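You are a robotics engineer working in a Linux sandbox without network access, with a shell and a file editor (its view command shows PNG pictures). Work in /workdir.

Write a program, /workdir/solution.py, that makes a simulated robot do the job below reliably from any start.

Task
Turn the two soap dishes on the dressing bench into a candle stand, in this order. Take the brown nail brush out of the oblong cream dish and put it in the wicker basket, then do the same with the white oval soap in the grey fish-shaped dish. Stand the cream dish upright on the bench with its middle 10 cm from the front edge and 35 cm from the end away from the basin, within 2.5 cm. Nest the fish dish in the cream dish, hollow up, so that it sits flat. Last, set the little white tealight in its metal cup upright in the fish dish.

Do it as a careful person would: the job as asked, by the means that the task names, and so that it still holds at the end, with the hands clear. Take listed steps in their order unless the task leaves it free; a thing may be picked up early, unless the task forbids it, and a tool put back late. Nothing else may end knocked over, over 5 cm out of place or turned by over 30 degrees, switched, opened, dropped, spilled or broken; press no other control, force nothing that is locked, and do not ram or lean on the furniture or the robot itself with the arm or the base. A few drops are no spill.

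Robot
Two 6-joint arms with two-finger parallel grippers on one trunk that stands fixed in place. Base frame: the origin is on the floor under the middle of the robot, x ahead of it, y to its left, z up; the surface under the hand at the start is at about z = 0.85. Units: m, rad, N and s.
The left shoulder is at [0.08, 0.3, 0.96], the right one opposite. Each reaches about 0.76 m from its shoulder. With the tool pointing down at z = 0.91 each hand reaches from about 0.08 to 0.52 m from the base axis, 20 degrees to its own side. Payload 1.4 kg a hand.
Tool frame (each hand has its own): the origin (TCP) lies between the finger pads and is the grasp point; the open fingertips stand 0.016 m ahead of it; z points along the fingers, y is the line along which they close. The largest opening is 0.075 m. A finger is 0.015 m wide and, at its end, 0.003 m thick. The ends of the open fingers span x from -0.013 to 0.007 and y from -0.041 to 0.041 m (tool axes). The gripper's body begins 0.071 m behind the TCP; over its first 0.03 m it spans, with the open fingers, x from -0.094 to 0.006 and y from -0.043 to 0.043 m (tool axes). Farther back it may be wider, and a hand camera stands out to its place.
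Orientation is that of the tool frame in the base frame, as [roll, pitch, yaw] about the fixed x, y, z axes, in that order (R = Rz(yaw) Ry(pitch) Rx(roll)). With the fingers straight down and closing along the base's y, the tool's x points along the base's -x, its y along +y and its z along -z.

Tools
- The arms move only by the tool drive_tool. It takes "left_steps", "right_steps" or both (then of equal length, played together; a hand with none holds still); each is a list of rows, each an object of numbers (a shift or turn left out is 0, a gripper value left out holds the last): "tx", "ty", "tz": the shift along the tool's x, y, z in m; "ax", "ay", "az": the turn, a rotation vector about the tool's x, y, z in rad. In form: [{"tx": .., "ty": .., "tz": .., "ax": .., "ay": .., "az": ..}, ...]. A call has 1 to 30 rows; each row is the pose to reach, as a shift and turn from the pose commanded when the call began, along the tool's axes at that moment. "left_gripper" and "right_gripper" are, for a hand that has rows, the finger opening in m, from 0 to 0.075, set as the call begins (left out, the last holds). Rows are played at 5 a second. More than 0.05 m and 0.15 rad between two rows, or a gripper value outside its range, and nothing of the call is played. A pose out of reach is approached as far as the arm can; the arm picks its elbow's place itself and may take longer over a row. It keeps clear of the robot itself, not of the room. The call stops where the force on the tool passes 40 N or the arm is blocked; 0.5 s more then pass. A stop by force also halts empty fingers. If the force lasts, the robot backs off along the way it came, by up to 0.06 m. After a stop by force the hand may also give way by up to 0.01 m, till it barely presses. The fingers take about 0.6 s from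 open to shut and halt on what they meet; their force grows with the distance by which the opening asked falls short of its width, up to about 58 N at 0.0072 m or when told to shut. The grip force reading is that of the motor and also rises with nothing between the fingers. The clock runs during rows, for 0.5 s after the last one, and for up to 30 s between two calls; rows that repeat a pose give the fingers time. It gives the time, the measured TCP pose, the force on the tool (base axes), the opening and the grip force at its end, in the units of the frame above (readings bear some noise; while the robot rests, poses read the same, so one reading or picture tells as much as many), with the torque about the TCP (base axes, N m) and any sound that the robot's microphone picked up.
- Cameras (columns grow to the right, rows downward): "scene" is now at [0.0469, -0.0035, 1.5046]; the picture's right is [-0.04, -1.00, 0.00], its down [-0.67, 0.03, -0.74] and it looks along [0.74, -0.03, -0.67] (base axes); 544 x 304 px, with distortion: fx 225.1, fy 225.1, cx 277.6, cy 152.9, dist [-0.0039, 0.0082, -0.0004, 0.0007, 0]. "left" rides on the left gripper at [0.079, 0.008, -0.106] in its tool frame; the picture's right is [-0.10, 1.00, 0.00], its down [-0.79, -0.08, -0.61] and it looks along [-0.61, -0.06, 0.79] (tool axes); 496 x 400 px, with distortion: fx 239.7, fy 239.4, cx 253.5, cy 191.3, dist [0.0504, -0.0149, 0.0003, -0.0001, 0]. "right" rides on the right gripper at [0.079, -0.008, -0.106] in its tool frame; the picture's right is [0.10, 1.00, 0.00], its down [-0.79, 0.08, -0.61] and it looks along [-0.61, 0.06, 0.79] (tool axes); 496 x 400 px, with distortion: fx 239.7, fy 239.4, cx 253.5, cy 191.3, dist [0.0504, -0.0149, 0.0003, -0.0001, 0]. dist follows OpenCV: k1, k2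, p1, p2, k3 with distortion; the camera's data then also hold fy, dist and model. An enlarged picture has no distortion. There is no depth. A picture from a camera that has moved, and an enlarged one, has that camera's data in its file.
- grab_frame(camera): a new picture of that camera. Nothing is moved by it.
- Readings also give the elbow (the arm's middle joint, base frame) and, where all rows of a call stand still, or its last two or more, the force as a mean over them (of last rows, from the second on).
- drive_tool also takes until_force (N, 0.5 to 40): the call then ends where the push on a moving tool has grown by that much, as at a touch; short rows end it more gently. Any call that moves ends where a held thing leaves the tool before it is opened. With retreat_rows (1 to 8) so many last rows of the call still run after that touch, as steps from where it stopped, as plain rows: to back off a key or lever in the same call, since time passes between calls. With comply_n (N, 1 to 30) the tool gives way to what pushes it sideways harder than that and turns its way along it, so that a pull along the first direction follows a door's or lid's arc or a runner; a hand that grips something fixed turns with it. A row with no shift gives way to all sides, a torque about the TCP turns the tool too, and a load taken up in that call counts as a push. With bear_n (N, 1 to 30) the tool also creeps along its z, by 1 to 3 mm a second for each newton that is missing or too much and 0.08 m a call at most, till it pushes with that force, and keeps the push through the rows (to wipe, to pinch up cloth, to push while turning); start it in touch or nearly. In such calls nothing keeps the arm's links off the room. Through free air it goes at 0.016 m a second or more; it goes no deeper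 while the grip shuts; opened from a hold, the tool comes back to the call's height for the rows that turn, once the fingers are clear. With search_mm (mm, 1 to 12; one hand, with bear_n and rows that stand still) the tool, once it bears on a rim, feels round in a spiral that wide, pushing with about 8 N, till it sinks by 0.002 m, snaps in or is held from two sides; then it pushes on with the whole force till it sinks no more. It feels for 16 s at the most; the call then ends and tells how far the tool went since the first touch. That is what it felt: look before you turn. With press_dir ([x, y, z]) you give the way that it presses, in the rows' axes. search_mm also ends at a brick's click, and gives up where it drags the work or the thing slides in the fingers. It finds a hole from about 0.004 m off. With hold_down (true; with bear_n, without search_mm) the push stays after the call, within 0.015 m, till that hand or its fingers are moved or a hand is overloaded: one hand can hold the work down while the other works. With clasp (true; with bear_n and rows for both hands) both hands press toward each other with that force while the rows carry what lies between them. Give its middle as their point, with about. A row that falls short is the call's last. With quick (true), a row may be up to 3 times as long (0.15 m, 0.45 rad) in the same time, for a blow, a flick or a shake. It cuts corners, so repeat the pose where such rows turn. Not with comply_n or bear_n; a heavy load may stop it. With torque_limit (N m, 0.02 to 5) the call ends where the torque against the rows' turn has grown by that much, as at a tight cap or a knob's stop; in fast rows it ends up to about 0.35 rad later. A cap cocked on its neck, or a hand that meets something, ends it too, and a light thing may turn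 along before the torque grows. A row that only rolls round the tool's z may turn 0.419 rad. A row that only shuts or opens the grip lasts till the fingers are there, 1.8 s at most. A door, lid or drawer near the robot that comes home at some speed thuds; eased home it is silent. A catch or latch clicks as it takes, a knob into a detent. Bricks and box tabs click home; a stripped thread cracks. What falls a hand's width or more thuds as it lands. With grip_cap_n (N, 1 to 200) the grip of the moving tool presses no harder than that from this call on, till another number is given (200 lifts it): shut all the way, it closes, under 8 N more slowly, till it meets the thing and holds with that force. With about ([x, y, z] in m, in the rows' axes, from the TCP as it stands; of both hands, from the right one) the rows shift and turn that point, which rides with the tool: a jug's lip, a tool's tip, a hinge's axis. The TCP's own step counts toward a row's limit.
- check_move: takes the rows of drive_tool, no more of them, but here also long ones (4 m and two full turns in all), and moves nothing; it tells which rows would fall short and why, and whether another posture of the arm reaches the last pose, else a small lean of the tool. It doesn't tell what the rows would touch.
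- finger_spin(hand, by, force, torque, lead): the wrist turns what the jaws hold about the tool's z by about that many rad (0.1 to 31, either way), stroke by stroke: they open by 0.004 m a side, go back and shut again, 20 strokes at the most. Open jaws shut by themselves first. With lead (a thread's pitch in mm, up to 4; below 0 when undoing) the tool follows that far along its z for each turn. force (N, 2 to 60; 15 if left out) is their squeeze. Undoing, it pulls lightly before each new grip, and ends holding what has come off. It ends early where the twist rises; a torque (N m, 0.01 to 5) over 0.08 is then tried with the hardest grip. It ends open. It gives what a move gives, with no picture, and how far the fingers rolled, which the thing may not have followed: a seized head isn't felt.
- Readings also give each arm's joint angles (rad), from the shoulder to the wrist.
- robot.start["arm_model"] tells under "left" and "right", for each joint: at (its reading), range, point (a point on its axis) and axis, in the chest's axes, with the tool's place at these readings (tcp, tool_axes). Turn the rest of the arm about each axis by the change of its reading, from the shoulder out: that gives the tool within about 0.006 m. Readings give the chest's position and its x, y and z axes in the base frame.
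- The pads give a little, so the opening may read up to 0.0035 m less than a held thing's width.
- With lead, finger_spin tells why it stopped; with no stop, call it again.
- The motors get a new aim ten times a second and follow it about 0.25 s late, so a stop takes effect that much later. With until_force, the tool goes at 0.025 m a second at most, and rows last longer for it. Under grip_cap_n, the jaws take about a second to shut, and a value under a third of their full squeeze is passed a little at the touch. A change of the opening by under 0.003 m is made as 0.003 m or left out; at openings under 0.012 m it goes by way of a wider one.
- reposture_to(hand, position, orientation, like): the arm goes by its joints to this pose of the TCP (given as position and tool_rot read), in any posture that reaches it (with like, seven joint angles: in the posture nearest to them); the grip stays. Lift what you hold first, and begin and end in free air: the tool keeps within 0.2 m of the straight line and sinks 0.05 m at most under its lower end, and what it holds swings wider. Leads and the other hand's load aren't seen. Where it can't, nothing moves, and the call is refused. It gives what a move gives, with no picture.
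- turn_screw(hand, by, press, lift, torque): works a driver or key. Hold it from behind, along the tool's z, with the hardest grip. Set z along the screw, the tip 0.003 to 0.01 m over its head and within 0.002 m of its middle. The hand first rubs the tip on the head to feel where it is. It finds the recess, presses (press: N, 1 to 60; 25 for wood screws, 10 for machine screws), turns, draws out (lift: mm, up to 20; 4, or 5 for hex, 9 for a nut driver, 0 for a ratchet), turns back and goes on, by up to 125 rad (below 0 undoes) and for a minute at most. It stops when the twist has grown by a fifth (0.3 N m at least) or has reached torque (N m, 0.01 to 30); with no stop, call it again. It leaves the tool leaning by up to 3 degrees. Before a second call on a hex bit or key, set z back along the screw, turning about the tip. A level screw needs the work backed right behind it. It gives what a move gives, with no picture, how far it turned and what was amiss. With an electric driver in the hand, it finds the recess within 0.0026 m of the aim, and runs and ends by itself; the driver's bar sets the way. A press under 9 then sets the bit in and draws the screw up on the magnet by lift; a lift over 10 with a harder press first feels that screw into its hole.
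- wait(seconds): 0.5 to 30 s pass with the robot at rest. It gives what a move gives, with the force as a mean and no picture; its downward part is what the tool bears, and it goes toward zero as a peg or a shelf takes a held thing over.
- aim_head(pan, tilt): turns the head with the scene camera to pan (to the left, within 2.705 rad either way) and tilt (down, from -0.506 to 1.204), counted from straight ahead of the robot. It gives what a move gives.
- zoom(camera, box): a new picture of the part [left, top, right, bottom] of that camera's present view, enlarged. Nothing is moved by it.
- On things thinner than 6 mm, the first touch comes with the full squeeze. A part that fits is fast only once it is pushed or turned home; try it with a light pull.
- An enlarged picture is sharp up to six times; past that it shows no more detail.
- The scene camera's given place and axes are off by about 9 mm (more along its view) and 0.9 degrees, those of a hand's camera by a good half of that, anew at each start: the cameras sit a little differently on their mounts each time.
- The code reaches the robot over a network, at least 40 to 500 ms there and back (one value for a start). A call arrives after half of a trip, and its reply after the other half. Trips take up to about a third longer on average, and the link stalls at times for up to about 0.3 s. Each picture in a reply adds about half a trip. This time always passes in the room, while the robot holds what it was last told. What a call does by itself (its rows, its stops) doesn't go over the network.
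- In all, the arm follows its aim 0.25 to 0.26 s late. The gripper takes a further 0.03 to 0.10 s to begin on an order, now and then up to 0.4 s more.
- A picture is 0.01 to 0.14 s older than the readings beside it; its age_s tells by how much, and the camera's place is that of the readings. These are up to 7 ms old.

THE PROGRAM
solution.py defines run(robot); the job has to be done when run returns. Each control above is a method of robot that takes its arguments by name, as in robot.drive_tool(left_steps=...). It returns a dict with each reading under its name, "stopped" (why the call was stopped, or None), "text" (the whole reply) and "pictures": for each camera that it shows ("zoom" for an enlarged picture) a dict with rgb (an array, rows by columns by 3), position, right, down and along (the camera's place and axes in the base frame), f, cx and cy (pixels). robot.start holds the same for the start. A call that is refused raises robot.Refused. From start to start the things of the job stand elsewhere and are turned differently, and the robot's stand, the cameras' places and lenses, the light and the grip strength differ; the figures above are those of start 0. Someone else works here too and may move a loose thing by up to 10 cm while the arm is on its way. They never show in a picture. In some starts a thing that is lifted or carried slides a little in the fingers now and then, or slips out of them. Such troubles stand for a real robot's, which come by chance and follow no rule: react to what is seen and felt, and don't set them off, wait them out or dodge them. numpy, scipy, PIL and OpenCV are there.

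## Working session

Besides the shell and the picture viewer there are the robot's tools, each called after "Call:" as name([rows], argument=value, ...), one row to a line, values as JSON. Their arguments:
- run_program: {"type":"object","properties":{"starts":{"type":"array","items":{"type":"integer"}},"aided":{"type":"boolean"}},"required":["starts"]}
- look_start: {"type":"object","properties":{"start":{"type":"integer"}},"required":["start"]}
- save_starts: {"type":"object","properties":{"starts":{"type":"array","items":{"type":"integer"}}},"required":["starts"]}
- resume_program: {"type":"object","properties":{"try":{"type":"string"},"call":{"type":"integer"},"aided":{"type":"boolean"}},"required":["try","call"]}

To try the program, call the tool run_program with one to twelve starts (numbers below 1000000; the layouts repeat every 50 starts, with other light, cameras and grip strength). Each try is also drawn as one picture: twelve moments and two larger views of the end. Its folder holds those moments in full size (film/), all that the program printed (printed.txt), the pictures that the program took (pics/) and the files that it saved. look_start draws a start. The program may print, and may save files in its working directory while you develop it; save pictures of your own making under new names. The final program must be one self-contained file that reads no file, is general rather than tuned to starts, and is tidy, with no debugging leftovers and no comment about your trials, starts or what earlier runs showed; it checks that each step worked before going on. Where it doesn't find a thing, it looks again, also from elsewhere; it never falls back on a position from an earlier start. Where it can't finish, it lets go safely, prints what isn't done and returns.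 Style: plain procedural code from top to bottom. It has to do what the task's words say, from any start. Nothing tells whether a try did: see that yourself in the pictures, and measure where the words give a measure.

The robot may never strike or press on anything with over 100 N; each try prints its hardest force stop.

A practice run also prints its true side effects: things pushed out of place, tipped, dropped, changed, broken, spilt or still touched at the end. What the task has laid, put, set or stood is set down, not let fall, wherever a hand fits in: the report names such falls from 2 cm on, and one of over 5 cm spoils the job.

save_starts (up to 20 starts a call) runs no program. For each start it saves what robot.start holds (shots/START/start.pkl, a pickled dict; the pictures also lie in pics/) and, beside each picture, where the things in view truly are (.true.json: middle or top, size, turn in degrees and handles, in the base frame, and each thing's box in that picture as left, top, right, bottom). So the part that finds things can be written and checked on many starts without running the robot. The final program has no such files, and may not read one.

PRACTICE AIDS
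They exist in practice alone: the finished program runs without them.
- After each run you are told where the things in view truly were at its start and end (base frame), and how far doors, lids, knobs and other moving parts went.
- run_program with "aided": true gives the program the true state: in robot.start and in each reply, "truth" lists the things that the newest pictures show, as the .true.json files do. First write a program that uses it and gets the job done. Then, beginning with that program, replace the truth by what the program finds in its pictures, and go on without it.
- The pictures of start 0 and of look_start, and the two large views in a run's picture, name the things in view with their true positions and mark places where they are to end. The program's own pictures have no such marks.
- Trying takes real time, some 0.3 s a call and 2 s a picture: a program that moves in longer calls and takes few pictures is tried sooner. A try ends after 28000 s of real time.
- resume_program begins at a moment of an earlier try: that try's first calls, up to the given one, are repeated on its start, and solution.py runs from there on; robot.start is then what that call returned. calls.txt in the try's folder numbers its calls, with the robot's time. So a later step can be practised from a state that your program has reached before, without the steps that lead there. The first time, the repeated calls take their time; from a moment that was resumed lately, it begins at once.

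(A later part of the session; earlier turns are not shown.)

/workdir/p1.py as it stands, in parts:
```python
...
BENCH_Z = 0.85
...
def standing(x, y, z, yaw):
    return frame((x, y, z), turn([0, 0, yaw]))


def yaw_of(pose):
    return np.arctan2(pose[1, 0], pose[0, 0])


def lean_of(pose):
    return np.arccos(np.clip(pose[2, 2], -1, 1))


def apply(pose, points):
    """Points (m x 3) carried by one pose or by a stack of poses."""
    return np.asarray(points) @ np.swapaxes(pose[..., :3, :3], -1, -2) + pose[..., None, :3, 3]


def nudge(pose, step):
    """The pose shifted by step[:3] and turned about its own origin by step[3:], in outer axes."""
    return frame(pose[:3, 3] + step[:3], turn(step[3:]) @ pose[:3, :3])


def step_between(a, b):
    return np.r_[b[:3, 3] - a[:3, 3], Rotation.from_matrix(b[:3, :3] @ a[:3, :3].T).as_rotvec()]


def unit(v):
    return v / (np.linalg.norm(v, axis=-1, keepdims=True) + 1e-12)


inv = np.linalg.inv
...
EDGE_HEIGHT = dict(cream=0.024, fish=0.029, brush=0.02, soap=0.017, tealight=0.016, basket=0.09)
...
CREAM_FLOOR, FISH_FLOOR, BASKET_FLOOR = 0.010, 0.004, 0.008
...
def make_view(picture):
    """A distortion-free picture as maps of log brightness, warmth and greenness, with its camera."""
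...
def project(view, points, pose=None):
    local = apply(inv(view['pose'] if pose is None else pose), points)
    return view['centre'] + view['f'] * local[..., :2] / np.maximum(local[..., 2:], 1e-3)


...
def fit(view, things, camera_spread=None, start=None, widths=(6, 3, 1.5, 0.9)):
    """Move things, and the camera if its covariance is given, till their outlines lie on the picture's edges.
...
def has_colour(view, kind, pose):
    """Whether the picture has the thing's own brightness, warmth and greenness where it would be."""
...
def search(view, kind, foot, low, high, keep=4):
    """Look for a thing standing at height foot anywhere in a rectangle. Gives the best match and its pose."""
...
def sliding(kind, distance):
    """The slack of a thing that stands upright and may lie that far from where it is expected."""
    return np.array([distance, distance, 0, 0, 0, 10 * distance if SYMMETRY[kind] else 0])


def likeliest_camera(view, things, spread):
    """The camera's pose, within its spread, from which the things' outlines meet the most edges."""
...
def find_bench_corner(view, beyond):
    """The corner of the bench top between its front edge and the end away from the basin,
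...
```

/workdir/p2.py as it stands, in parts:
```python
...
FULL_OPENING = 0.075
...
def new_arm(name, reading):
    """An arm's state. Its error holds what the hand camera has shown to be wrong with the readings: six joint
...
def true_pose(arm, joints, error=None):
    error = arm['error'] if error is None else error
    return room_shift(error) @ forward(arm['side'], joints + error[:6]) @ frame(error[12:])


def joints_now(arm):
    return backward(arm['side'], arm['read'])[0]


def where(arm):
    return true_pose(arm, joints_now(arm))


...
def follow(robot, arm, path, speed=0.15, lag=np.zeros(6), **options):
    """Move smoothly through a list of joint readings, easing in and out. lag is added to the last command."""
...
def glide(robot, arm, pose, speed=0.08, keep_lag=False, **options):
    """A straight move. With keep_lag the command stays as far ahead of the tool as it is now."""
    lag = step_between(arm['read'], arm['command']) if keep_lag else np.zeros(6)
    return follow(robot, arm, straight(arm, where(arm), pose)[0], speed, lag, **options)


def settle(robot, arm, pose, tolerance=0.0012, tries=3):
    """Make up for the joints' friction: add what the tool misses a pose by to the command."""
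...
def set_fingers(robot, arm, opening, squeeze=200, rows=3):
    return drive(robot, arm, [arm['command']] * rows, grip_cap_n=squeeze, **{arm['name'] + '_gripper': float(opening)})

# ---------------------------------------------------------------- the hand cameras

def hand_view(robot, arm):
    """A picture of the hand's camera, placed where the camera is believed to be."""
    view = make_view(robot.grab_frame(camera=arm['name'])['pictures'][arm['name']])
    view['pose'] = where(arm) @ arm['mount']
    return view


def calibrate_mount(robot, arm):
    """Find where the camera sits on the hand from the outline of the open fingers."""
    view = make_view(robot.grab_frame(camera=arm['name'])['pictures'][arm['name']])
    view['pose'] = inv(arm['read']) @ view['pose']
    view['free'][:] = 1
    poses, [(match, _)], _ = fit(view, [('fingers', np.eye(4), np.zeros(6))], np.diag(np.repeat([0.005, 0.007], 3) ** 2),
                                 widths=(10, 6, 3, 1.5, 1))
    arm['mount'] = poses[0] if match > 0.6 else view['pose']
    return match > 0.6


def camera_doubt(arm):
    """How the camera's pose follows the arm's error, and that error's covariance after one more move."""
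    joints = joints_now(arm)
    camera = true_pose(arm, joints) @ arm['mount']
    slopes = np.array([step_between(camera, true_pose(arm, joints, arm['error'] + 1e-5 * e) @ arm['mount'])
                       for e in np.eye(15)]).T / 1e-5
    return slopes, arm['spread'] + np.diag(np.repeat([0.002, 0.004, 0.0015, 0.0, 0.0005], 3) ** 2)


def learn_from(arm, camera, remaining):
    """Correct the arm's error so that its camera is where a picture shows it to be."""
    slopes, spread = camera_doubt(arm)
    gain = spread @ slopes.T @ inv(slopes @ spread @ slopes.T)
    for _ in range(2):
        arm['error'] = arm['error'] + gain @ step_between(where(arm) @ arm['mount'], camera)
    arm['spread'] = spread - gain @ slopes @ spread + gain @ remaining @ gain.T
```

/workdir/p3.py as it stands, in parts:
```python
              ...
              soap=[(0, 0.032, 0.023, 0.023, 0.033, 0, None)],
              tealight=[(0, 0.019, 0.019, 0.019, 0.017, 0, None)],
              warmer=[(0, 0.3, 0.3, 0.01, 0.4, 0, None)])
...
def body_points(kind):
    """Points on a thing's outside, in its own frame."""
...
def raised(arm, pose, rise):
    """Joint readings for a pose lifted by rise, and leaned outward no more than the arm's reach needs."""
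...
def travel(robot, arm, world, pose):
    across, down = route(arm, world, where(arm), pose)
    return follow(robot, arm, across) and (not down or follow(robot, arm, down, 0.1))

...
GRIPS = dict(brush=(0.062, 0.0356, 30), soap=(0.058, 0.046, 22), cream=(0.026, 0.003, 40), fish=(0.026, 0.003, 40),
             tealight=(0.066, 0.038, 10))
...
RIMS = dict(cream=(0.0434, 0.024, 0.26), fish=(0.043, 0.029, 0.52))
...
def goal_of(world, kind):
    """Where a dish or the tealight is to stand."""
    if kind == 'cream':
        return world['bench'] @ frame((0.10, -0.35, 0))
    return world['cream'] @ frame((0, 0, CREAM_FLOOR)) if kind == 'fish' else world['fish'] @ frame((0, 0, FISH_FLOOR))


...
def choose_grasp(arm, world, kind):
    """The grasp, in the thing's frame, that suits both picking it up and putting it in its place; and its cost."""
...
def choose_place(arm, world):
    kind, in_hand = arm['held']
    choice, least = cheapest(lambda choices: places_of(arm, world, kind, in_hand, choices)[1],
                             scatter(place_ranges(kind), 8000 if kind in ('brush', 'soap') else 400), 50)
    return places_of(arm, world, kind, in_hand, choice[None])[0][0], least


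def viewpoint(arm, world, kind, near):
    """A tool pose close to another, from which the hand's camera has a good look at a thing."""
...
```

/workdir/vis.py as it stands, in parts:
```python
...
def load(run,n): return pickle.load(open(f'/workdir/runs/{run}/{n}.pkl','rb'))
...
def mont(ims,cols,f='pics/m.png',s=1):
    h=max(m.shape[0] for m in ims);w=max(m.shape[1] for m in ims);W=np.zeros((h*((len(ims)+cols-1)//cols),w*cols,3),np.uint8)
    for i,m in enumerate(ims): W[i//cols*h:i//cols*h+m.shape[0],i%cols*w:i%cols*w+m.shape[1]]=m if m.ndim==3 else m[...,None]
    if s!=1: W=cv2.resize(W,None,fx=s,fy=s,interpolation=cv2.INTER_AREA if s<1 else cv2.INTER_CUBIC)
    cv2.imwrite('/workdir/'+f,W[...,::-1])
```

```bash
cd /workdir; python3 - <<'E'
s=open('p2.py').read()
a=s.index('# ---------------------------------------------------------------- the hand cameras')
open('p2.py','w').write(s[:a].rstrip()+'\n')
E
cat > p4.py <<'E'

# ---------------------------------------------------------------- the hand cameras

def calibrate_mount(robot, arm):
    """Find where the camera sits on the hand from the outline of the open fingers."""
    arm['view'] = make_view(robot.grab_frame(camera=arm['name'])['pictures'][arm['name']])
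    view = dict(arm['view'], pose=inv(arm['read']) @ arm['view']['pose'], free=np.ones_like(arm['view']['free']))
    poses, [(match, _)], _ = fit(view, [('fingers', np.eye(4), np.zeros(6))], np.diag(np.repeat([0.005, 0.007], 3) ** 2),
                                 widths=(10, 6, 3, 1.5, 1))
    arm['mount'] = poses[0] if match > 0.6 else view['pose']
    return match > 0.6


def camera_doubt(arm):
    """How the camera's pose follows the arm's error, and that error's covariance after one more move."""
    joints = joints_now(arm)
    camera = true_pose(arm, joints) @ arm['mount']
    slopes = np.array([step_between(camera, true_pose(arm, joints, arm['error'] + 1e-5 * e) @ arm['mount'])
                       for e in np.eye(15)]).T / 1e-5
    return slopes, arm['spread'] + np.diag(np.repeat([0.002, 0.006, 0.002, 0.0, 0.0005], 3) ** 2)


def learn_from(arm, camera, remaining):
    """Correct the arm's error so that its camera is where a picture shows it to be."""
    slopes, spread = camera_doubt(arm)
    gain = spread @ slopes.T @ inv(slopes @ spread @ slopes.T)
    for _ in range(2):
        arm['error'] = arm['error'] + gain @ step_between(where(arm) @ arm['mount'], camera)
    arm['spread'] = spread - gain @ slopes @ spread + gain @ remaining @ gain.T


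def blank_out(view, kind, pose):
    hull = cv2.convexHull(np.int32(np.clip(project(view, apply(pose, body_points(kind))), -2000, 2000)))
    cv2.fillConvexPoly(view['free'], hull, 0)
    cv2.polylines(view['free'], [hull], True, 0, 7)


def hand_view(robot, arm):
    """A picture of the hand's camera, placed where the camera is believed to be. A dish in the hand is measured,
    and whatever the hand holds is blanked out."""
    view = make_view(robot.grab_frame(camera=arm['name'])['pictures'][arm['name']])
    if arm['held']:
        kind, in_hand = arm['held']
        view['pose'] = arm['mount']
        if kind in RIMS:
            swing = np.block([[np.eye(3), np.cross(arm['mount'][:3, 3], np.eye(3))], [np.zeros((3, 3)), np.eye(3)]])
            spread = swing @ np.diag([0.004, 0.0015, 0.004, 0.12, 0.1, 0.06]) ** 2 @ swing.T
            things = [(kind, in_hand, np.zeros(6))]
            poses, [(match, _)], _ = fit(view, things, spread, [likeliest_camera(view, things, spread), in_hand], FINE)
            if match > 0.45:
                arm['held'] = kind, arm['mount'] @ inv(poses[0]) @ in_hand
        blank_out(view, *arm['held'])
    view['pose'] = where(arm) @ arm['mount']
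    arm['view'] = view
    return view


def slack_of(kind):
    return np.array([0.003, 0, 0, 0, 0, 0.01]) if kind == 'bench' else sliding(kind, 0.002)


def look(robot, arm, world, stowed):
    """Take a picture with the hand's camera, and correct from it both the arm and the places of the things.
    Gives how well each thing matches."""
    view = hand_view(robot, arm)
    kinds = [kind for kind in world if kind not in stowed]
    things = [(kind, world[kind], slack_of(kind)) for kind in kinds]
    slopes, spread = camera_doubt(arm)
    spread = slopes @ spread @ slopes.T
    start = [likeliest_camera(view, things, 2 * spread)] + [world[kind] for kind in kinds]
    poses, matches, remaining = fit(view, things, spread, start, FINE)
    for i, (kind, (match, seen)) in enumerate(zip(kinds, matches)):
        if kind in GRIPS and seen > 0.6 and match < 0.5:
            x, y, foot = world[kind][:3, 3]
            match, pose = search(dict(view, pose=poses[0]), kind, foot, (x - 0.12, y - 0.12), (x + 0.12, y + 0.12))
            if match > FOUND[kind]:
                things[i], poses[i + 1] = (kind, pose, sliding(kind, 0.01)), pose
                poses, matches, remaining = fit(view, things, spread, poses, FINE)
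    learn_from(arm, poses[0], remaining)
    world.update({kind: pose for kind, pose, (match, _) in zip(kinds, poses[1:], matches) if match > 0.4})
    return {kind: match for kind, (match, _) in zip(kinds, matches)}

# ---------------------------------------------------------------- the head camera

FOUND = dict(basket=0.45, cream=0.58, fish=0.55, brush=0.6, soap=0.62, tealight=0.7)
FINE = (3, 2, 1.5, 0.9)


def head_view(robot, head):
    """The bench as the head's camera sees it, pieced together from enlarged pictures."""
    lens = robot.start['pictures']['scene']
    f, cx, cy = lens['f'], lens['cx'], lens['cy']
    zoomed, centre = 3 * f, np.array([2.6, 1.35]) * f
    canvas = np.zeros((int(2.35 * f), int(5.2 * f), 3), np.uint8)
    for left, right in ((-0.88, 0.01), (-0.01, 0.88)):
        box = [max(int(cx + left * f), 0), int(cy - 0.46 * f), min(int(cx + right * f), lens['rgb'].shape[1]), int(cy + 0.35 * f)]
        part = robot.zoom(camera='scene', box=box)['pictures']['zoom']
        scale = zoomed / part['f']
        mapping = np.c_[scale * np.eye(2), centre - scale * np.array([part['cx'], part['cy']])]
        cv2.warpAffine(part['rgb'], mapping, canvas.shape[1::-1], canvas, cv2.INTER_CUBIC, cv2.BORDER_TRANSPARENT)
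    view = make_view(dict(part, rgb=canvas, f=zoomed, cx=centre[0], cy=centre[1]))
    view['pose'] = view['pose'] @ head.get('correction', np.eye(4))
    return view


def stand_on_support(view, world, kind):
    """Put a thing that was found at the height of the dish floor or bench under it."""
    eye, pose = view['pose'][:3, 3], world[kind]
    seen_at = pose[:3, 3] + [0, 0, EDGE_HEIGHT[kind]]
    foot = BENCH_Z
    for dish, floor in (('cream', CREAM_FLOOR), ('fish', FISH_FLOOR)):
        if dish == kind or kind in ('basket', 'cream'):
            break
        if dish in world and np.linalg.norm(apply(inv(world[dish]), [seen_at])[0, :2] / [0.05, 0.035]) < 1:
            foot = world[dish][2, 3] + floor
    foot += 0.0015 * (kind == 'brush')
    x, y, _ = eye + (seen_at - eye) * (foot + EDGE_HEIGHT[kind] - eye[2]) / (seen_at[2] - eye[2])
    world[kind] = fit(view, [(kind, standing(x, y, foot, yaw_of(pose)), sliding(kind, 0.005))], widths=FINE)[0][1]


def survey(robot, head, world, stowed):
    """Find the things with the head's camera. Gives those that it saw."""
    view = head_view(robot, head)
    seen = []
    for kind in FOUND:
        match = 0
        if kind in world and kind not in stowed:
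            poses, [(match, _)], _ = fit(view, [(kind, world[kind], sliding(kind, 0.005))])
            match, pose = match * has_colour(view, kind, poses[1]), poses[1]
        if match < FOUND[kind] + 0.05:
            match, pose = search(view, kind, BENCH_Z + 0.005 * (kind != 'basket'), (0.3, -0.48), (0.85, 0.48))
        if match > FOUND[kind]:
            world[kind] = pose
            stand_on_support(view, world, kind)
            seen.append(kind)
    if 'correction' not in head and len(seen) >= 4:
        things = [(kind, world[kind], sliding(kind, 0.02)) for kind in seen]
        poses, _, _ = fit(view, things, np.diag([1e-4, 1e-4, 0.008, 0.01, 0.01, 1e-4]) ** 2, widths=(2, 1.5, 0.9, 0.9))
        head['correction'] = inv(view['pose']) @ poses[0]
        view['pose'] = poses[0]
        world.update(zip(seen, poses[1:]))
    if 'bench' not in head and seen:
        corner = find_bench_corner(view, max(world[kind][1, 3] for kind in seen) + 0.04)
        if corner is not None:
            head['bench'] = corner
    if 'bench' in head:
        world['bench'] = head['bench']
    return seen

# ---------------------------------------------------------------- handling

PARKED = np.array([-0.9, -0.115, 1.84, 1.419, np.pi / 2, 0])


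def lifted(pose, rise):
    return nudge(pose, [0, 0, rise, 0, 0, 0])


def drawn_out(pose, distance):
    """A tool pose moved upward along the plane of the finger pads."""
    closing = pose[:3, 1]
    return nudge(pose, np.r_[distance * unit([0, 0, 1] - closing[2] * closing), 0, 0, 0])


def rise(robot, arm, height):
    start = where(arm)
    return follow(robot, arm, [raised(arm, start, part) for part in np.linspace(0, height, 2 + int(height / 0.012))[1:]], 0.07)


def come_down(robot, arm, world, pose, above):
    """Go to a pose by way of one just above it, and take out the joints' friction at both."""
    above = true_pose(arm, raised(arm, above, 0))
    return (travel(robot, arm, world, above) and settle(robot, arm, above, 0.002, 2)
            and glide(robot, arm, pose, 0.04, keep_lag=True) and settle(robot, arm, pose))


def is_holding(arm):
    width = GRIPS[arm['held'][0]][1]
    return max(width - 0.008, 0.0005) < arm['opening'] < width + 0.008


def aim_at(robot, arm, world, stowed, kind):
    """Look at a thing from close by till it is where the grasp expects it. Gives the grasp, or None."""
    grasp, cost = choose_grasp(arm, world, kind)
    for _ in range(4):
        if cost > 15 or not travel(robot, arm, world, viewpoint(arm, world, kind, world[kind] @ grasp)):
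            return None
        before = inv(where(arm)) @ world[kind]
        if look(robot, arm, world, stowed)[kind] < 0.45:
            return None
        grasp, cost = choose_grasp(arm, world, kind)
        if np.linalg.norm(step_between(before, inv(where(arm)) @ world[kind])[:3]) < 0.006:
            return grasp
    return None


def pick_up(robot, arm, world, stowed, kind):
    opening, _, squeeze = GRIPS[kind]
    grasp = aim_at(robot, arm, world, stowed, kind)
    if grasp is None:
        return False
    pose = world[kind] @ grasp
    set_fingers(robot, arm, opening)
    if not come_down(robot, arm, world, pose, drawn_out(pose, 0.03)):
        return False
    set_fingers(robot, arm, 0, squeeze)
    arm['held'] = kind, inv(grasp)
    if not is_holding(arm):
        return False
    del world[kind]
    return rise(robot, arm, 0.03) and is_holding(arm)


def put_down(robot, arm, world, stowed):
    kind = arm['held'][0]
    if kind in ('cream', 'fish', 'tealight'):
        look(robot, arm, world, stowed)
    if kind in ('fish', 'tealight'):
        under = 'cream' if kind == 'fish' else 'fish'
        if not travel(robot, arm, world, viewpoint(arm, world, under, choose_place(arm, world)[0])):
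            return False
        look(robot, arm, world, stowed)
    pose, cost = choose_place(arm, world)
    if not come_down(robot, arm, world, pose, lifted(pose, 0.025)) or not is_holding(arm):
        return False
    world[kind] = where(arm) @ arm['held'][1]
    world[kind] = standing(*world[kind][:2, 3], BENCH_Z + BASKET_FLOOR if kind in ('brush', 'soap') else goal_of(world, kind)[2, 3], yaw_of(world[kind]))
    if kind in ('brush', 'soap'):
        stowed.add(kind)
    return True


def let_go(robot, arm):
    if arm['held']:
        set_fingers(robot, arm, min(arm['opening'] + 0.018, FULL_OPENING))
        arm['held'] = None
    glide(robot, arm, drawn_out(where(arm), 0.016), 0.04)
    rise(robot, arm, 0.03)


def run(robot):
    arms = [new_arm(name, robot.start) for name in ('left', 'right')]
    robot.aim_head(pan=0.0, tilt=0.95)
    for arm in arms:
        follow(robot, arm, [raised(arm, where(arm), height) for height in (0.04, 0.08, 0.12)] + [PARKED])
        calibrate_mount(robot, arm)
    head, world, stowed = {}, {}, set()
    for kind in GRIPS:
        survey(robot, head, world, stowed)
        arm = min(arms, key=lambda arm: choose_grasp(arm, world, kind)[1])
        if pick_up(robot, arm, world, stowed, kind):
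            put_down(robot, arm, world, stowed)
        let_go(robot, arm)
        travel(robot, arm, world, true_pose(arm, PARKED))
        set_fingers(robot, arm, FULL_OPENING)
    survey(robot, head, world, stowed)
E
cat > dev.py <<'E'


# ================= development harness =================
import pickle as _pk, time as _tm, json as _js, traceback as _tb
_LOG=open('log.txt','w');_S=dict(n=0,clock=0,truth=None,views=0)
np.set_printoptions(linewidth=250,suppress=True,precision=1)
def _say(*a): print('[%d %.0fs]'%(_S['n'],_S['clock']),*a,file=_LOG,flush=True)
_NAMES=dict(cream='soap dish',fish='fish soap dish',brush='worn nail brush',soap='guest soap',tealight='tealight',basket='guest basket')
def _truth():
    return {k:t for k,n in _NAMES.items() for t in (_S['truth'] or []) if t['name']==n and 'centre' in t}
def _tr(k):
    t=_truth().get(k);return '' if t is None else '%s true %s yaw %s tilt %s foot %s'%(k,t['centre'],t.get('yaw'),t.get('tilt'),t['foot_top_z'][0])
def _pz(T): return '(%.1f %.1f %.1f y%.0f l%.1f)'%(*(T[:3,3]*1000),np.degrees(yaw_of(T)),np.degrees(lean_of(T)))
class _R:
    def __init__(s,r): s.r=r;s.start=r.start;s.Refused=r.Refused
    def __getattr__(s,name):
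        def call(**kw):
            rep=getattr(s.r,name)(**kw);_S['n']+=1;_S['clock']=rep.get('clock',_S['clock']);_S['rep']=rep
            if rep.get('truth') is not None and rep.get('pictures'): _S['truth']=rep['truth']
            extra=[l for l in rep['text'].split('\n') if ':' not in l or 'reach' in l or 'ound' in l or 'heard' in l] if name=='drive_tool' else []
            if rep.get('stopped') or extra: _say('!!',name,rep.get('stopped'),extra)
            return rep
        return call
def _wrap(name,after):
    f=globals()[name]
    def g(*a,**k):
        r=f(*a,**k);after(r,*a,**k);return r
    globals()[name]=g
def _keep(tag,view,world,**k):
    _S['views']+=1;_pk.dump(dict(k,rgb=view['rgb'],f=view['f'],centre=view['centre'],pose=view['pose'],world=dict(world),truth=_S['truth'],n=_S['n']),open('v%03d_%s.pkl'%(_S['n'],tag),'wb'))
def _head(r,*a): _S['hv']=r
def _survey(r,robot,head,world,*a):
    _say('survey',r,' '.join(k[:3]+_pz(T) for k,T in world.items()));_keep('head',_S['hv'],world)
    if _truth(): _say('   ',' | '.join('%s %s y%s t%s'%(k[:3],t['centre'],t.get('yaw'),t.get('tilt')) for k,t in _truth().items()))
_look0=look
def look(robot,arm,world,*a,**k):
    T0=where(arm);w0=dict(world);h0=arm['held'];r=_look0(robot,arm,world,*a,**k)
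    _say('look',arm['name'],'tcp',_pz(where(arm)),'corr',step_between(T0,where(arm))*np.repeat([1000,57.3],3),' '.join('%s %.2f/%.0f'%(k[:3],m,1000*np.linalg.norm(world[k][:3,3]-w0[k][:3,3])) for k,m in r.items() if m>0.05 and k in world))
    if arm['held']: _say('    held',step_between(h0[1],arm['held'][1])*np.repeat([1000,57.3],3),_pz(where(arm)@arm['held'][1]),_tr(arm['held'][0]))
    _keep(arm['name'],dict(arm['view'],pose=where(arm)@arm['mount']),world,held=arm['held'],tool=where(arm),before=w0,tool0=T0,mount=arm['mount'],joints=joints_now(arm));return r
_wrap('head_view',_head);_wrap('survey',_survey)
_wrap('calibrate_mount',lambda r,robot,arm:r or _say('mount failed'))
_wrap('choose_grasp',lambda r,arm,world,kind,*a,**k:_say('  grasp',arm['name'],kind,'%.2f'%r[1],'tilt %.0f'%np.degrees(np.arccos(-r[0][2,2]))) if r[1]>5 else 0)
_wrap('choose_place',lambda r,arm,*a,**k:_say('  place','%.2f'%r[1],_pz(r[0])) if r[1]>5 else 0)
_wrap('come_down',lambda r,robot,arm,world,pose,*a,**k:_say('down',arm['name'],r,_pz(pose),'miss',step_between(pose,where(arm))*np.repeat([1000,57.3],3),'lag',step_between(arm['read'],arm['command'])[:3]*1000,'F',_S['rep'][arm['name']+'_ft_force']))
_wrap('set_fingers',lambda r,robot,arm,opening,*a,**k:opening==0 and _say('shut',arm['opening'],_S['rep'][arm['name']+'_gripper_force']))
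_wrap('pick_up',lambda r,robot,arm,world,stowed,kind,*a,**k:_say('PICK',kind,r,arm['opening']))
_wrap('put_down',lambda r,robot,arm,*a,**k:_say('PUT',r,arm['opening']))
_run0=run
def run(robot):
    t=_tm.time()
    try: _run0(_R(robot))
    except Exception: _say(_tb.format_exc());print('CRASH')
    _say('end','%.0fs real'%(_tm.time()-t))
E
cat > mk.sh <<'E'
cat p1.py p2.py p3.py p4.py > final.py; cat final.py dev.py > solution.py; python3 -m py_compile solution.py && python3 -m pyflakes final.py 2>/dev/null; true
E
sh mk.sh
```

```text
(no output)
```

Call:
run_program(starts=[3], aided=true)

```text
start 3: the program ran to its end; ended at 320 s after 142 calls; force stops 0; side effects: none; picture: runs/009_start3/film.png
truly, at the start (base frame, m): worn nail brush middle [0.46, -0.08, 0.876], turned 180.0 degrees; guest basket top [0.677, 0.124, 0.858], turned 89.0 degrees; guest soap middle [0.46, 0.2, 0.871], turned -180.0 degrees; soap dish middle [0.46, -0.08, 0.862], turned 180.0 degrees; dressing bench top top [0.74, -0.36, 0.85], turned -180.0 degrees; fish soap dish middle [0.449, 0.2, 0.865], turned 180.0 degrees; soap dish top [0.46, -0.08, 0.86], turned 180.0 degrees; tealight middle [0.635, -0.068, 0.858], turned -48.0 degrees; spa dish top [0.46, 0.2, 0.854], turned 180.0 degrees; guest basket middle [0.677, 0.124, 0.9], turned 89.0 degrees; bench top left drawer middle [0.574, 0.171, 0.634], slid to 0.0 (shut 0.0, open 0.43); face cloth middle [0.789, -0.266, 0.853], its own corners [[0.947, -0.111, 0.853], [0.645, -0.108, 0.853], [0.637, -0.412, 0.853], [0.939, -0.414, 0.853]], 100% lying open; hairbrush middle [0.75, -0.591, 0.87], turned -168.0 degrees; linen cupboard left door middle [0.384, -0.205, 0.449], turned to 0.0 degrees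 (shut 0.0, open 100.0)
truly, at the end (base frame, m): worn nail brush middle [0.664, 0.192, 0.871], turned 175.0 degrees; guest basket top [0.676, 0.124, 0.858], turned 89.0 degrees; guest soap middle [0.668, 0.062, 0.875], turned -165.0 degrees; soap dish middle [0.458, -0.078, 0.862], turned 179.0 degrees; dressing bench top top [0.74, -0.36, 0.85], turned -180.0 degrees; fish soap dish middle [0.452, -0.079, 0.877], turned -178.0 degrees; soap dish top [0.458, -0.078, 0.86], turned 179.0 degrees; tealight middle [0.466, -0.073, 0.875], turned -23.0 degrees; spa dish top [0.463, -0.079, 0.867], turned -178.0 degrees; towel warmer door middle [0.477, 0.779, 0.999], turned to 0.0 degrees (shut 0.0, open 110.0)
truly, parts that move: bench top left drawer slides from 0 (shut) to 430 (open) mm: 0 at the start, 0 to 0 on the way, 0 at the end; linen cupboard left door turns from 0 (shut) to 100 (open) degrees: 0 at the start, 0 to 0 on the way, 0 at the end; towel warmer door turns from 0 (shut) to 110 (open) degrees: 0 at the start, 0 to 0 on the way, 0 at the end; towel warmer switch turns from -7 (shut) to 7 (open) degrees: -7 at the start, -7 to -7 on the way, -7 at the end
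```

```bash
cd /workdir; cat runs/009_start3/log.txt | cut -c1-260
```

```text
[7 10s] survey ['basket', 'cream', 'fish', 'brush', 'soap', 'tealight'] bas(673.6 133.2 850.0 y90 l0.0) cre(462.5 -74.7 850.0 y1 l0.0) fis(457.3 205.3 850.0 y0 l0.0) bru(462.3 -74.3 861.5 y2 l0.0) soa(457.0 205.2 854.0 y-179 l0.0) tea(634.5 -59.1 850.0 y-0 l0.
[7 10s]     cre [0.46, -0.08, 0.862] y180.0 t0 | fis [0.449, 0.2, 0.865] y180.0 t0 | bru [0.46, -0.08, 0.876] y180.0 t0 | soa [0.46, 0.2, 0.871] y-180.0 t0 | tea [0.635, -0.068, 0.858] y-48.0 t0
[11 29s] look left tcp (454.3 -74.9 980.5 y-149 l151.8) corr [-1.1  1.2  0.6  0.5 -0.9  2.6] bas 0.75/1 cre 0.81/1 bru 0.79/0 tea 0.96/1
[18 43s] down left True (446.8 -74.9 887.4 y-179 l149.6) miss [-0.1 -0.1 -0.4  0.3 -0.2 -0.1] lag [ 0.2 -1.4 10. ] F [2.0, -0.7, -1.4]
[19 45s] shut 0.0353 28.8
[20 47s] PICK brush True 0.0353
[27 62s] down left True (642.5 198.3 889.7 y-179 l144.6) miss [ 0.  -0.2  0.1  0.   0.2  0.1] lag [3.4 0.9 7.6] F [-10.7, 1.5, -2.8]
[27 62s] PUT True 0.0353
[36 80s] survey ['basket', 'cream', 'fish', 'soap', 'tealight'] bas(673.6 133.3 850.0 y90 l0.0) cre(462.3 -73.8 850.0 y1 l0.0) fis(457.2 205.3 850.0 y-0 l0.0) soa(457.0 205.2 854.0 y-180 l0.0) tea(634.5 -59.1 850.0 y-0 l0.0) ben(342.8 413.0 850.0 y1 l0.0) bru(
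[36 80s]     cre [0.46, -0.079, 0.862] y180.0 t0 | fis [0.449, 0.2, 0.865] y180.0 t0 | bru [0.664, 0.191, 0.871] y175.0 t0 | soa [0.46, 0.2, 0.871] y-180.0 t0 | tea [0.635, -0.068, 0.858] y-48.0 t0
[36 80s]   grasp right soap 11.48 tilt 59
[39 96s] look left tcp (487.6 206.3 964.3 y-180 l167.3) corr [ 2.3  1.   5.  -0.  -0.4  0.2] bas 0.60/1 fis 0.55/2 soa 0.76/1 tea 0.57/1
[48 112s] down left True (455.3 205.2 878.3 y-179 l175.7) miss [ 0.9 -0.1  1.2 -0.1 -0.4  0.1] lag [ -3.6  -0.1 -10.2] F [-1.7, 1.0, 3.5]
[49 114s] shut 0.0452 18.4
[50 116s] PICK soap True 0.0452
[52 124s] !! drive_tool stopped in row 8 (left hand): the held thing left the tool; the commanded pose is now the measured one []
[52 124s] down left False (641.9 91.5 888.2 y-174 l140.1) miss [ 0.9  1.9 22.9  0.1  0.3  0.2] lag [0. 0. 0.] F [-10.0, 3.4, -3.0]
[52 124s] PUT False 0.0076
[61 145s] survey ['basket', 'cream', 'fish', 'soap', 'tealight'] bas(673.0 133.2 850.0 y90 l0.0) cre(462.3 -73.8 850.0 y1 l0.0) fis(457.3 205.5 850.0 y0 l0.0) tea(634.5 -59.1 850.0 y-0 l0.0) ben(342.8 413.0 850.0 y1 l0.0) bru(659.8 196.8 858.0 y-0 l0.0) soa(67
[61 145s]     cre [0.46, -0.079, 0.862] y180.0 t0 | fis [0.449, 0.2, 0.865] y180.0 t0 | bru [0.664, 0.192, 0.871] y175.0 t0 | soa [0.668, 0.062, 0.875] y-165.0 t21 | tea [0.635, -0.068, 0.858] y-48.0 t0
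[63 154s] look right tcp (431.2 -106.9 955.5 y168 l160.5) corr [ 2.3  0.7 -1.7 -2.   1.6  2.7] bas 0.80/0 cre 0.78/1 fis 0.67/0 tea 0.97/1 ben 0.69/0
[71 169s] down right True (459.5 -118.7 879.6 y180 l164.4) miss [-0.2 -0.5 -1.5 -0.   0.2 -0. ] lag [-0.6  2.7  2.1] F [-5.0, -1.3, -1.1]
[72 171s] shut 0.0034 50.0
[73 173s] !! drive_tool stopped in row 4 (right hand): the held thing left the tool; the commanded pose is now the measured one []
[73 173s] PICK cream False 0.0
[80 185s] survey ['basket', 'cream', 'fish', 'soap', 'tealight'] bas(673.1 133.2 850.0 y90 l0.0) fis(457.3 205.6 850.0 y0 l0.0) tea(634.5 -59.1 850.0 y-0 l0.0) ben(342.8 413.0 850.0 y1 l0.0) bru(659.8 196.8 858.0 y-0 l0.0) soa(673.3 72.5 850.0 y20 l0.0) cre(46
[80 185s]     cre [0.458, -0.078, 0.862] y179.0 t0 | fis [0.449, 0.2, 0.865] y180.0 t0 | bru [0.664, 0.192, 0.871] y175.0 t0 | soa [0.668, 0.062, 0.875] y-165.0 t21 | tea [0.635, -0.068, 0.858] y-48.0 t0
[83 198s] look left tcp (442.0 253.4 954.3 y-177 l161.9) corr [ 1.3  2.8 -2.8 -0.8 -0.4 -0. ] bas 0.58/0 fis 0.72/1 tea 0.49/1 cre 0.43/1
[90 211s] down left True (454.3 251.6 884.0 y-176 l149.8) miss [-0.4 -0.4 -1.6  0.1  0.3  0.1] lag [-3.6 -2.3 -3.9] F [-2.9, 0.4, -0.3]
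[91 213s] shut 0.0034 50.4
[92 214s] PICK fish True 0.0034
[93 214s] look left tcp (453.8 252.4 905.5 y-176 l150.8) corr [-0.  -0.7  2.7  0.5 -0.4 -0.2] bas 0.76/1 tea 0.63/3 soa 0.40/0 cre 0.40/1
[93 214s]     held [ -1.2 -10.   -0.1  11.9   2.1  -0.1] (458.2 198.4 875.7 y-1 l11.2) fish true [0.45, 0.199, 0.892] yaw -180.0 tilt 10 foot 0.869
[96 223s] look left tcp (462.0 -70.4 964.4 y-165 l144.8) corr [-2.2  1.6 -2.2  0.3  0.5  0.1] bas 0.28/0 soa 0.54/1 cre 0.67/1
[96 223s]     held [-1.3  0.3  2.2 -0.2 -2.7 -0.1] (477.2 -126.5 938.6 y11 l17.4) fish true [0.464, -0.127, 0.955] yaw -168.0 tilt 17 foot 0.926
[104 237s] down left True (454.3 -24.4 901.5 y-178 l161.4) miss [ 1.1 -1.4  0.9 -0.6 -0.7  0. ] lag [-7.5 -1.8  0.8] F [4.4, -2.5, 0.3]
[104 237s] PUT True 0.0034
[113 255s] survey ['basket', 'fish', 'soap', 'tealight'] bas(673.2 133.3 850.0 y90 l0.0) tea(634.6 -59.1 850.0 y-0 l0.0) ben(342.8 413.0 850.0 y1 l0.0) bru(659.8 196.8 858.0 y-0 l0.0) soa(673.4 72.5 850.0 y20 l0.0) cre(459.4 -72.3 850.0 y-0 l0.0) fis(463.3 -74
[113 255s]     cre [0.457, -0.078, 0.862] y179.0 t0 | fis [0.451, -0.079, 0.877] y-179.0 t5 | bru [0.664, 0.192, 0.871] y175.0 t0 | soa [0.668, 0.062, 0.875] y-165.0 t21 | tea [0.635, -0.068, 0.858] y-48.0 t0
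[113 255s]   grasp left tealight 7.68 tilt 53
[116 268s] look right tcp (611.9 -80.2 965.0 y-78 l144.7) corr [ 0.2 -2.5 -4.7  0.5  0.2 -0.1] bas 0.71/3 tea 0.79/1 ben 0.37/0 soa 0.33/0 cre 0.18/0 fis 0.42/3
[122 280s] down right True (632.5 -66.6 864.2 y-109 l130.7) miss [-0.5 -0.2  0.5  0.1  0.2 -0.1] lag [ 0.4 -0.8  6.5] F [9.1, 2.2, 0.4]
[123 284s] shut 0.0372 7.5
[124 285s] PICK tealight True 0.0372
[125 285s] look right tcp (633.7 -66.6 902.8 y-109 l130.6) corr [ 2.3  0.7  5.  -0.4 -0.7 -0.4] bas 0.49/2 ben 0.44/2 soa 0.28/0
[125 285s]     held [0. 0. 0. 0. 0. 0.] (636.4 -59.7 888.6 y-0 l0.9) tealight true [0.634, -0.068, 0.892] yaw -48.0 tilt 1 foot 0.884
[128 292s] look right tcp (472.3 -63.9 978.3 y-69 l148.2) corr [ 0.5  2.   2.3 -0.3  0.6  0.4] bas 0.73/3 ben 0.96/1 soa 0.36/0 cre 0.27/0 fis 0.63/2
[128 292s]     held [0. 0. 0. 0. 0. 0.] (478.9 -62.8 963.8 y29 l37.0) tealight true [0.476, -0.066, 0.965] yaw -20.0 tilt 37 foot 0.944
[135 305s] down right True (463.8 -77.9 878.2 y-86 l130.7) miss [ 0.8  1.2  9.3  1.2 -0.3  0.6] lag [ -0.4  -8.8 -20.3] F [-5.3, -0.1, 4.4]
[135 305s] PUT True 0.0372
[142 319s] survey ['basket', 'fish', 'soap'] bas(673.2 133.3 850.0 y90 l0.0) ben(342.8 413.0 850.0 y1 l0.0) bru(659.8 196.8 858.0 y-0 l0.0) soa(673.4 72.4 850.0 y20 l0.0) cre(459.4 -72.3 850.0 y-0 l0.0) fis(463.2 -73.1 860.0 y-0 l0.0) tea(464.0 -69.1 864.0 y24
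[142 319s]     cre [0.458, -0.078, 0.862] y179.0 t0 | fis [0.452, -0.079, 0.877] y-178.0 t6 | bru [0.664, 0.192, 0.871] y175.0 t0 | soa [0.668, 0.062, 0.875] y-165.0 t21 | tea [0.466, -0.073, 0.875] y-23.0 t6
[142 319s] end 587s real
```

View /workdir/runs/009_start3/film.png

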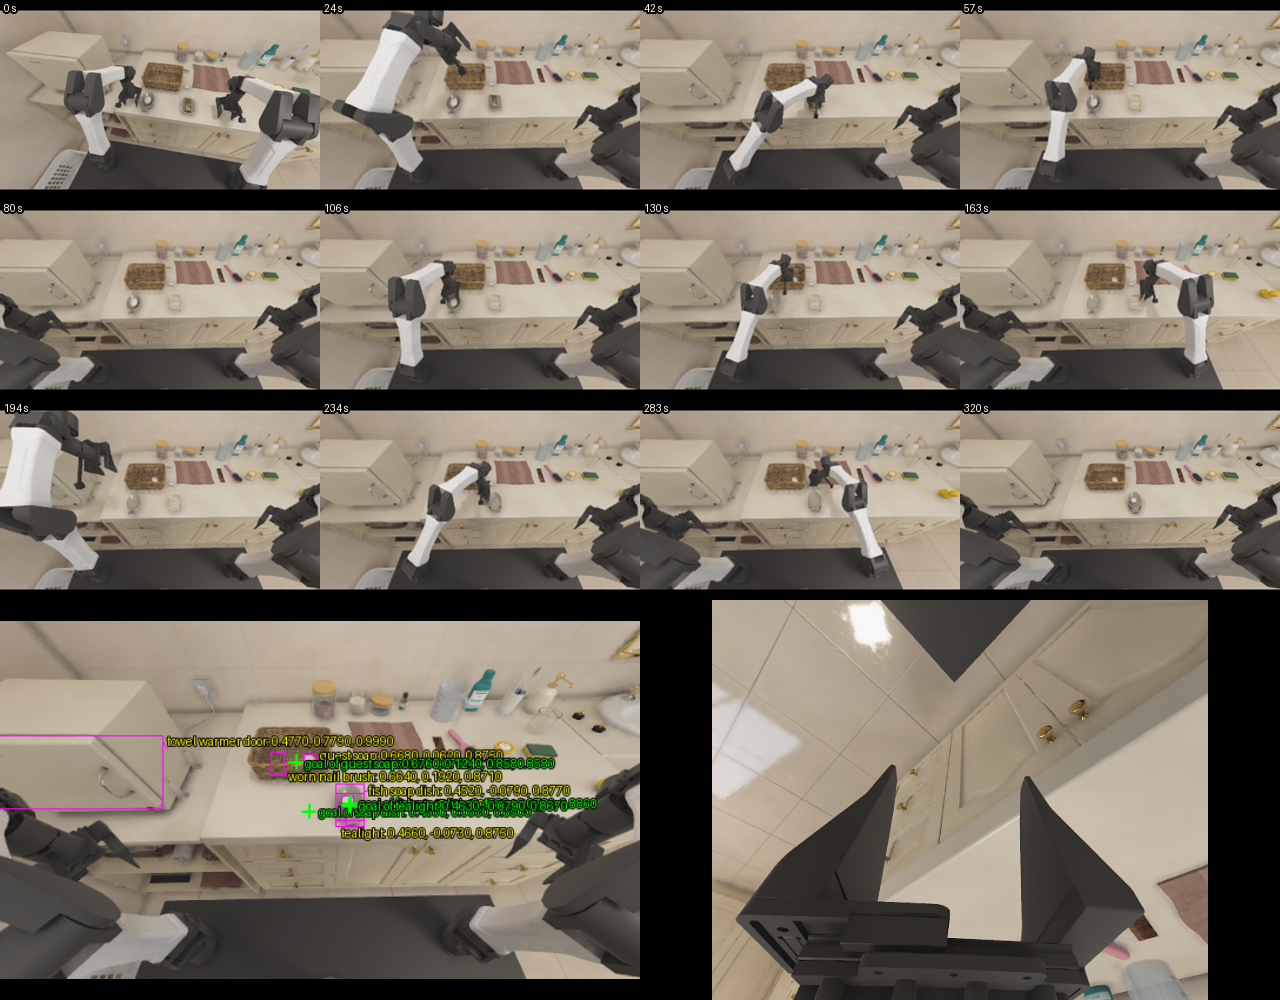

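```bash
cd /workdir; export OMP_NUM_THREADS=1 OPENBLAS_NUM_THREADS=1; cat > lib.py <<'E'
import sys,pickle,json,time,glob
exec(open('/workdir/final.py').read())
import types;P=types.SimpleNamespace(**globals())
from dbg import truthposes,draw
from vis import mont
np.set_printoptions(linewidth=220,suppress=True,precision=3)
def LV(run,n):
    d=pickle.load(open(glob.glob(f'/workdir/runs/{run}*/v{n:03d}_*.pkl')[0],'rb'));T=d['pose']
    v=make_view(dict(rgb=d['rgb'],f=d['f'],cx=d['centre'][0],cy=d['centre'][1],right=T[:3,0],down=T[:3,1],along=T[:3,2],position=T[:3,3]))
    return v,d
def crop(v,p,h,s):
    u=project(v,[p])[0];im=cv2.getRectSubPix(v['rgb'],(2*h,2*h),(float(u[0]),float(u[1])))
    return cv2.resize(im,None,fx=s,fy=s,interpolation=cv2.INTER_CUBIC)
E
python3 - <<'E'
from lib import *
ims=[]
v,d=LV('009',63);ims.append(crop(v,d['world']['cream'][:3,3]+[0,0,.012],110,2.4))
v,d=LV('009',83);ims.append(crop(v,d['world']['fish'][:3,3]+[0,0,.012],110,2.4))
v,d=LV('009',93);ims.append(crop(v,(d['tool']@d['held'][1])[:3,3]+[0,0,.012],176,1.5))
v,d=LV('009',128);ims.append(crop(v,d['world']['fish'][:3,3]+[0,0,.012],132,2))
mont(ims,2);print(LV('009',113)[0]['rgb'].shape)
E
python3 -c "
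import json,glob
from PIL import Image
for f in sorted(glob.glob('/workdir/runs/009_start3/pics/*zoom*.png'))[:2]: print(f,Image.open(f).size)"; head -20 runs/009_start3/calls.txt | cut -c1-150
```

```text
(440, 973, 3)
/workdir/runs/009_start3/pics/008_zoom.png (544, 307)
/workdir/runs/009_start3/pics/009_zoom.png (544, 307)
1 1.3 s aim_head
2 5.5 s drive_tool
3 5.9 s grab_frame
4 10.4 s drive_tool
5 10.7 s grab_frame
6 11.3 s zoom
7 11.8 s zoom
8 23.5 s drive_tool
9 26.0 s drive_tool
10 29.4 s drive_tool
11 29.8 s grab_frame
12 33.2 s drive_tool
13 35.8 s drive_tool
14 37.0 s drive_tool
15 38.2 s drive_tool
16 40.2 s drive_tool
17 41.5 s drive_tool
18 42.8 s drive_tool
19 45.3 s drive_tool
20 46.9 s drive_tool
```

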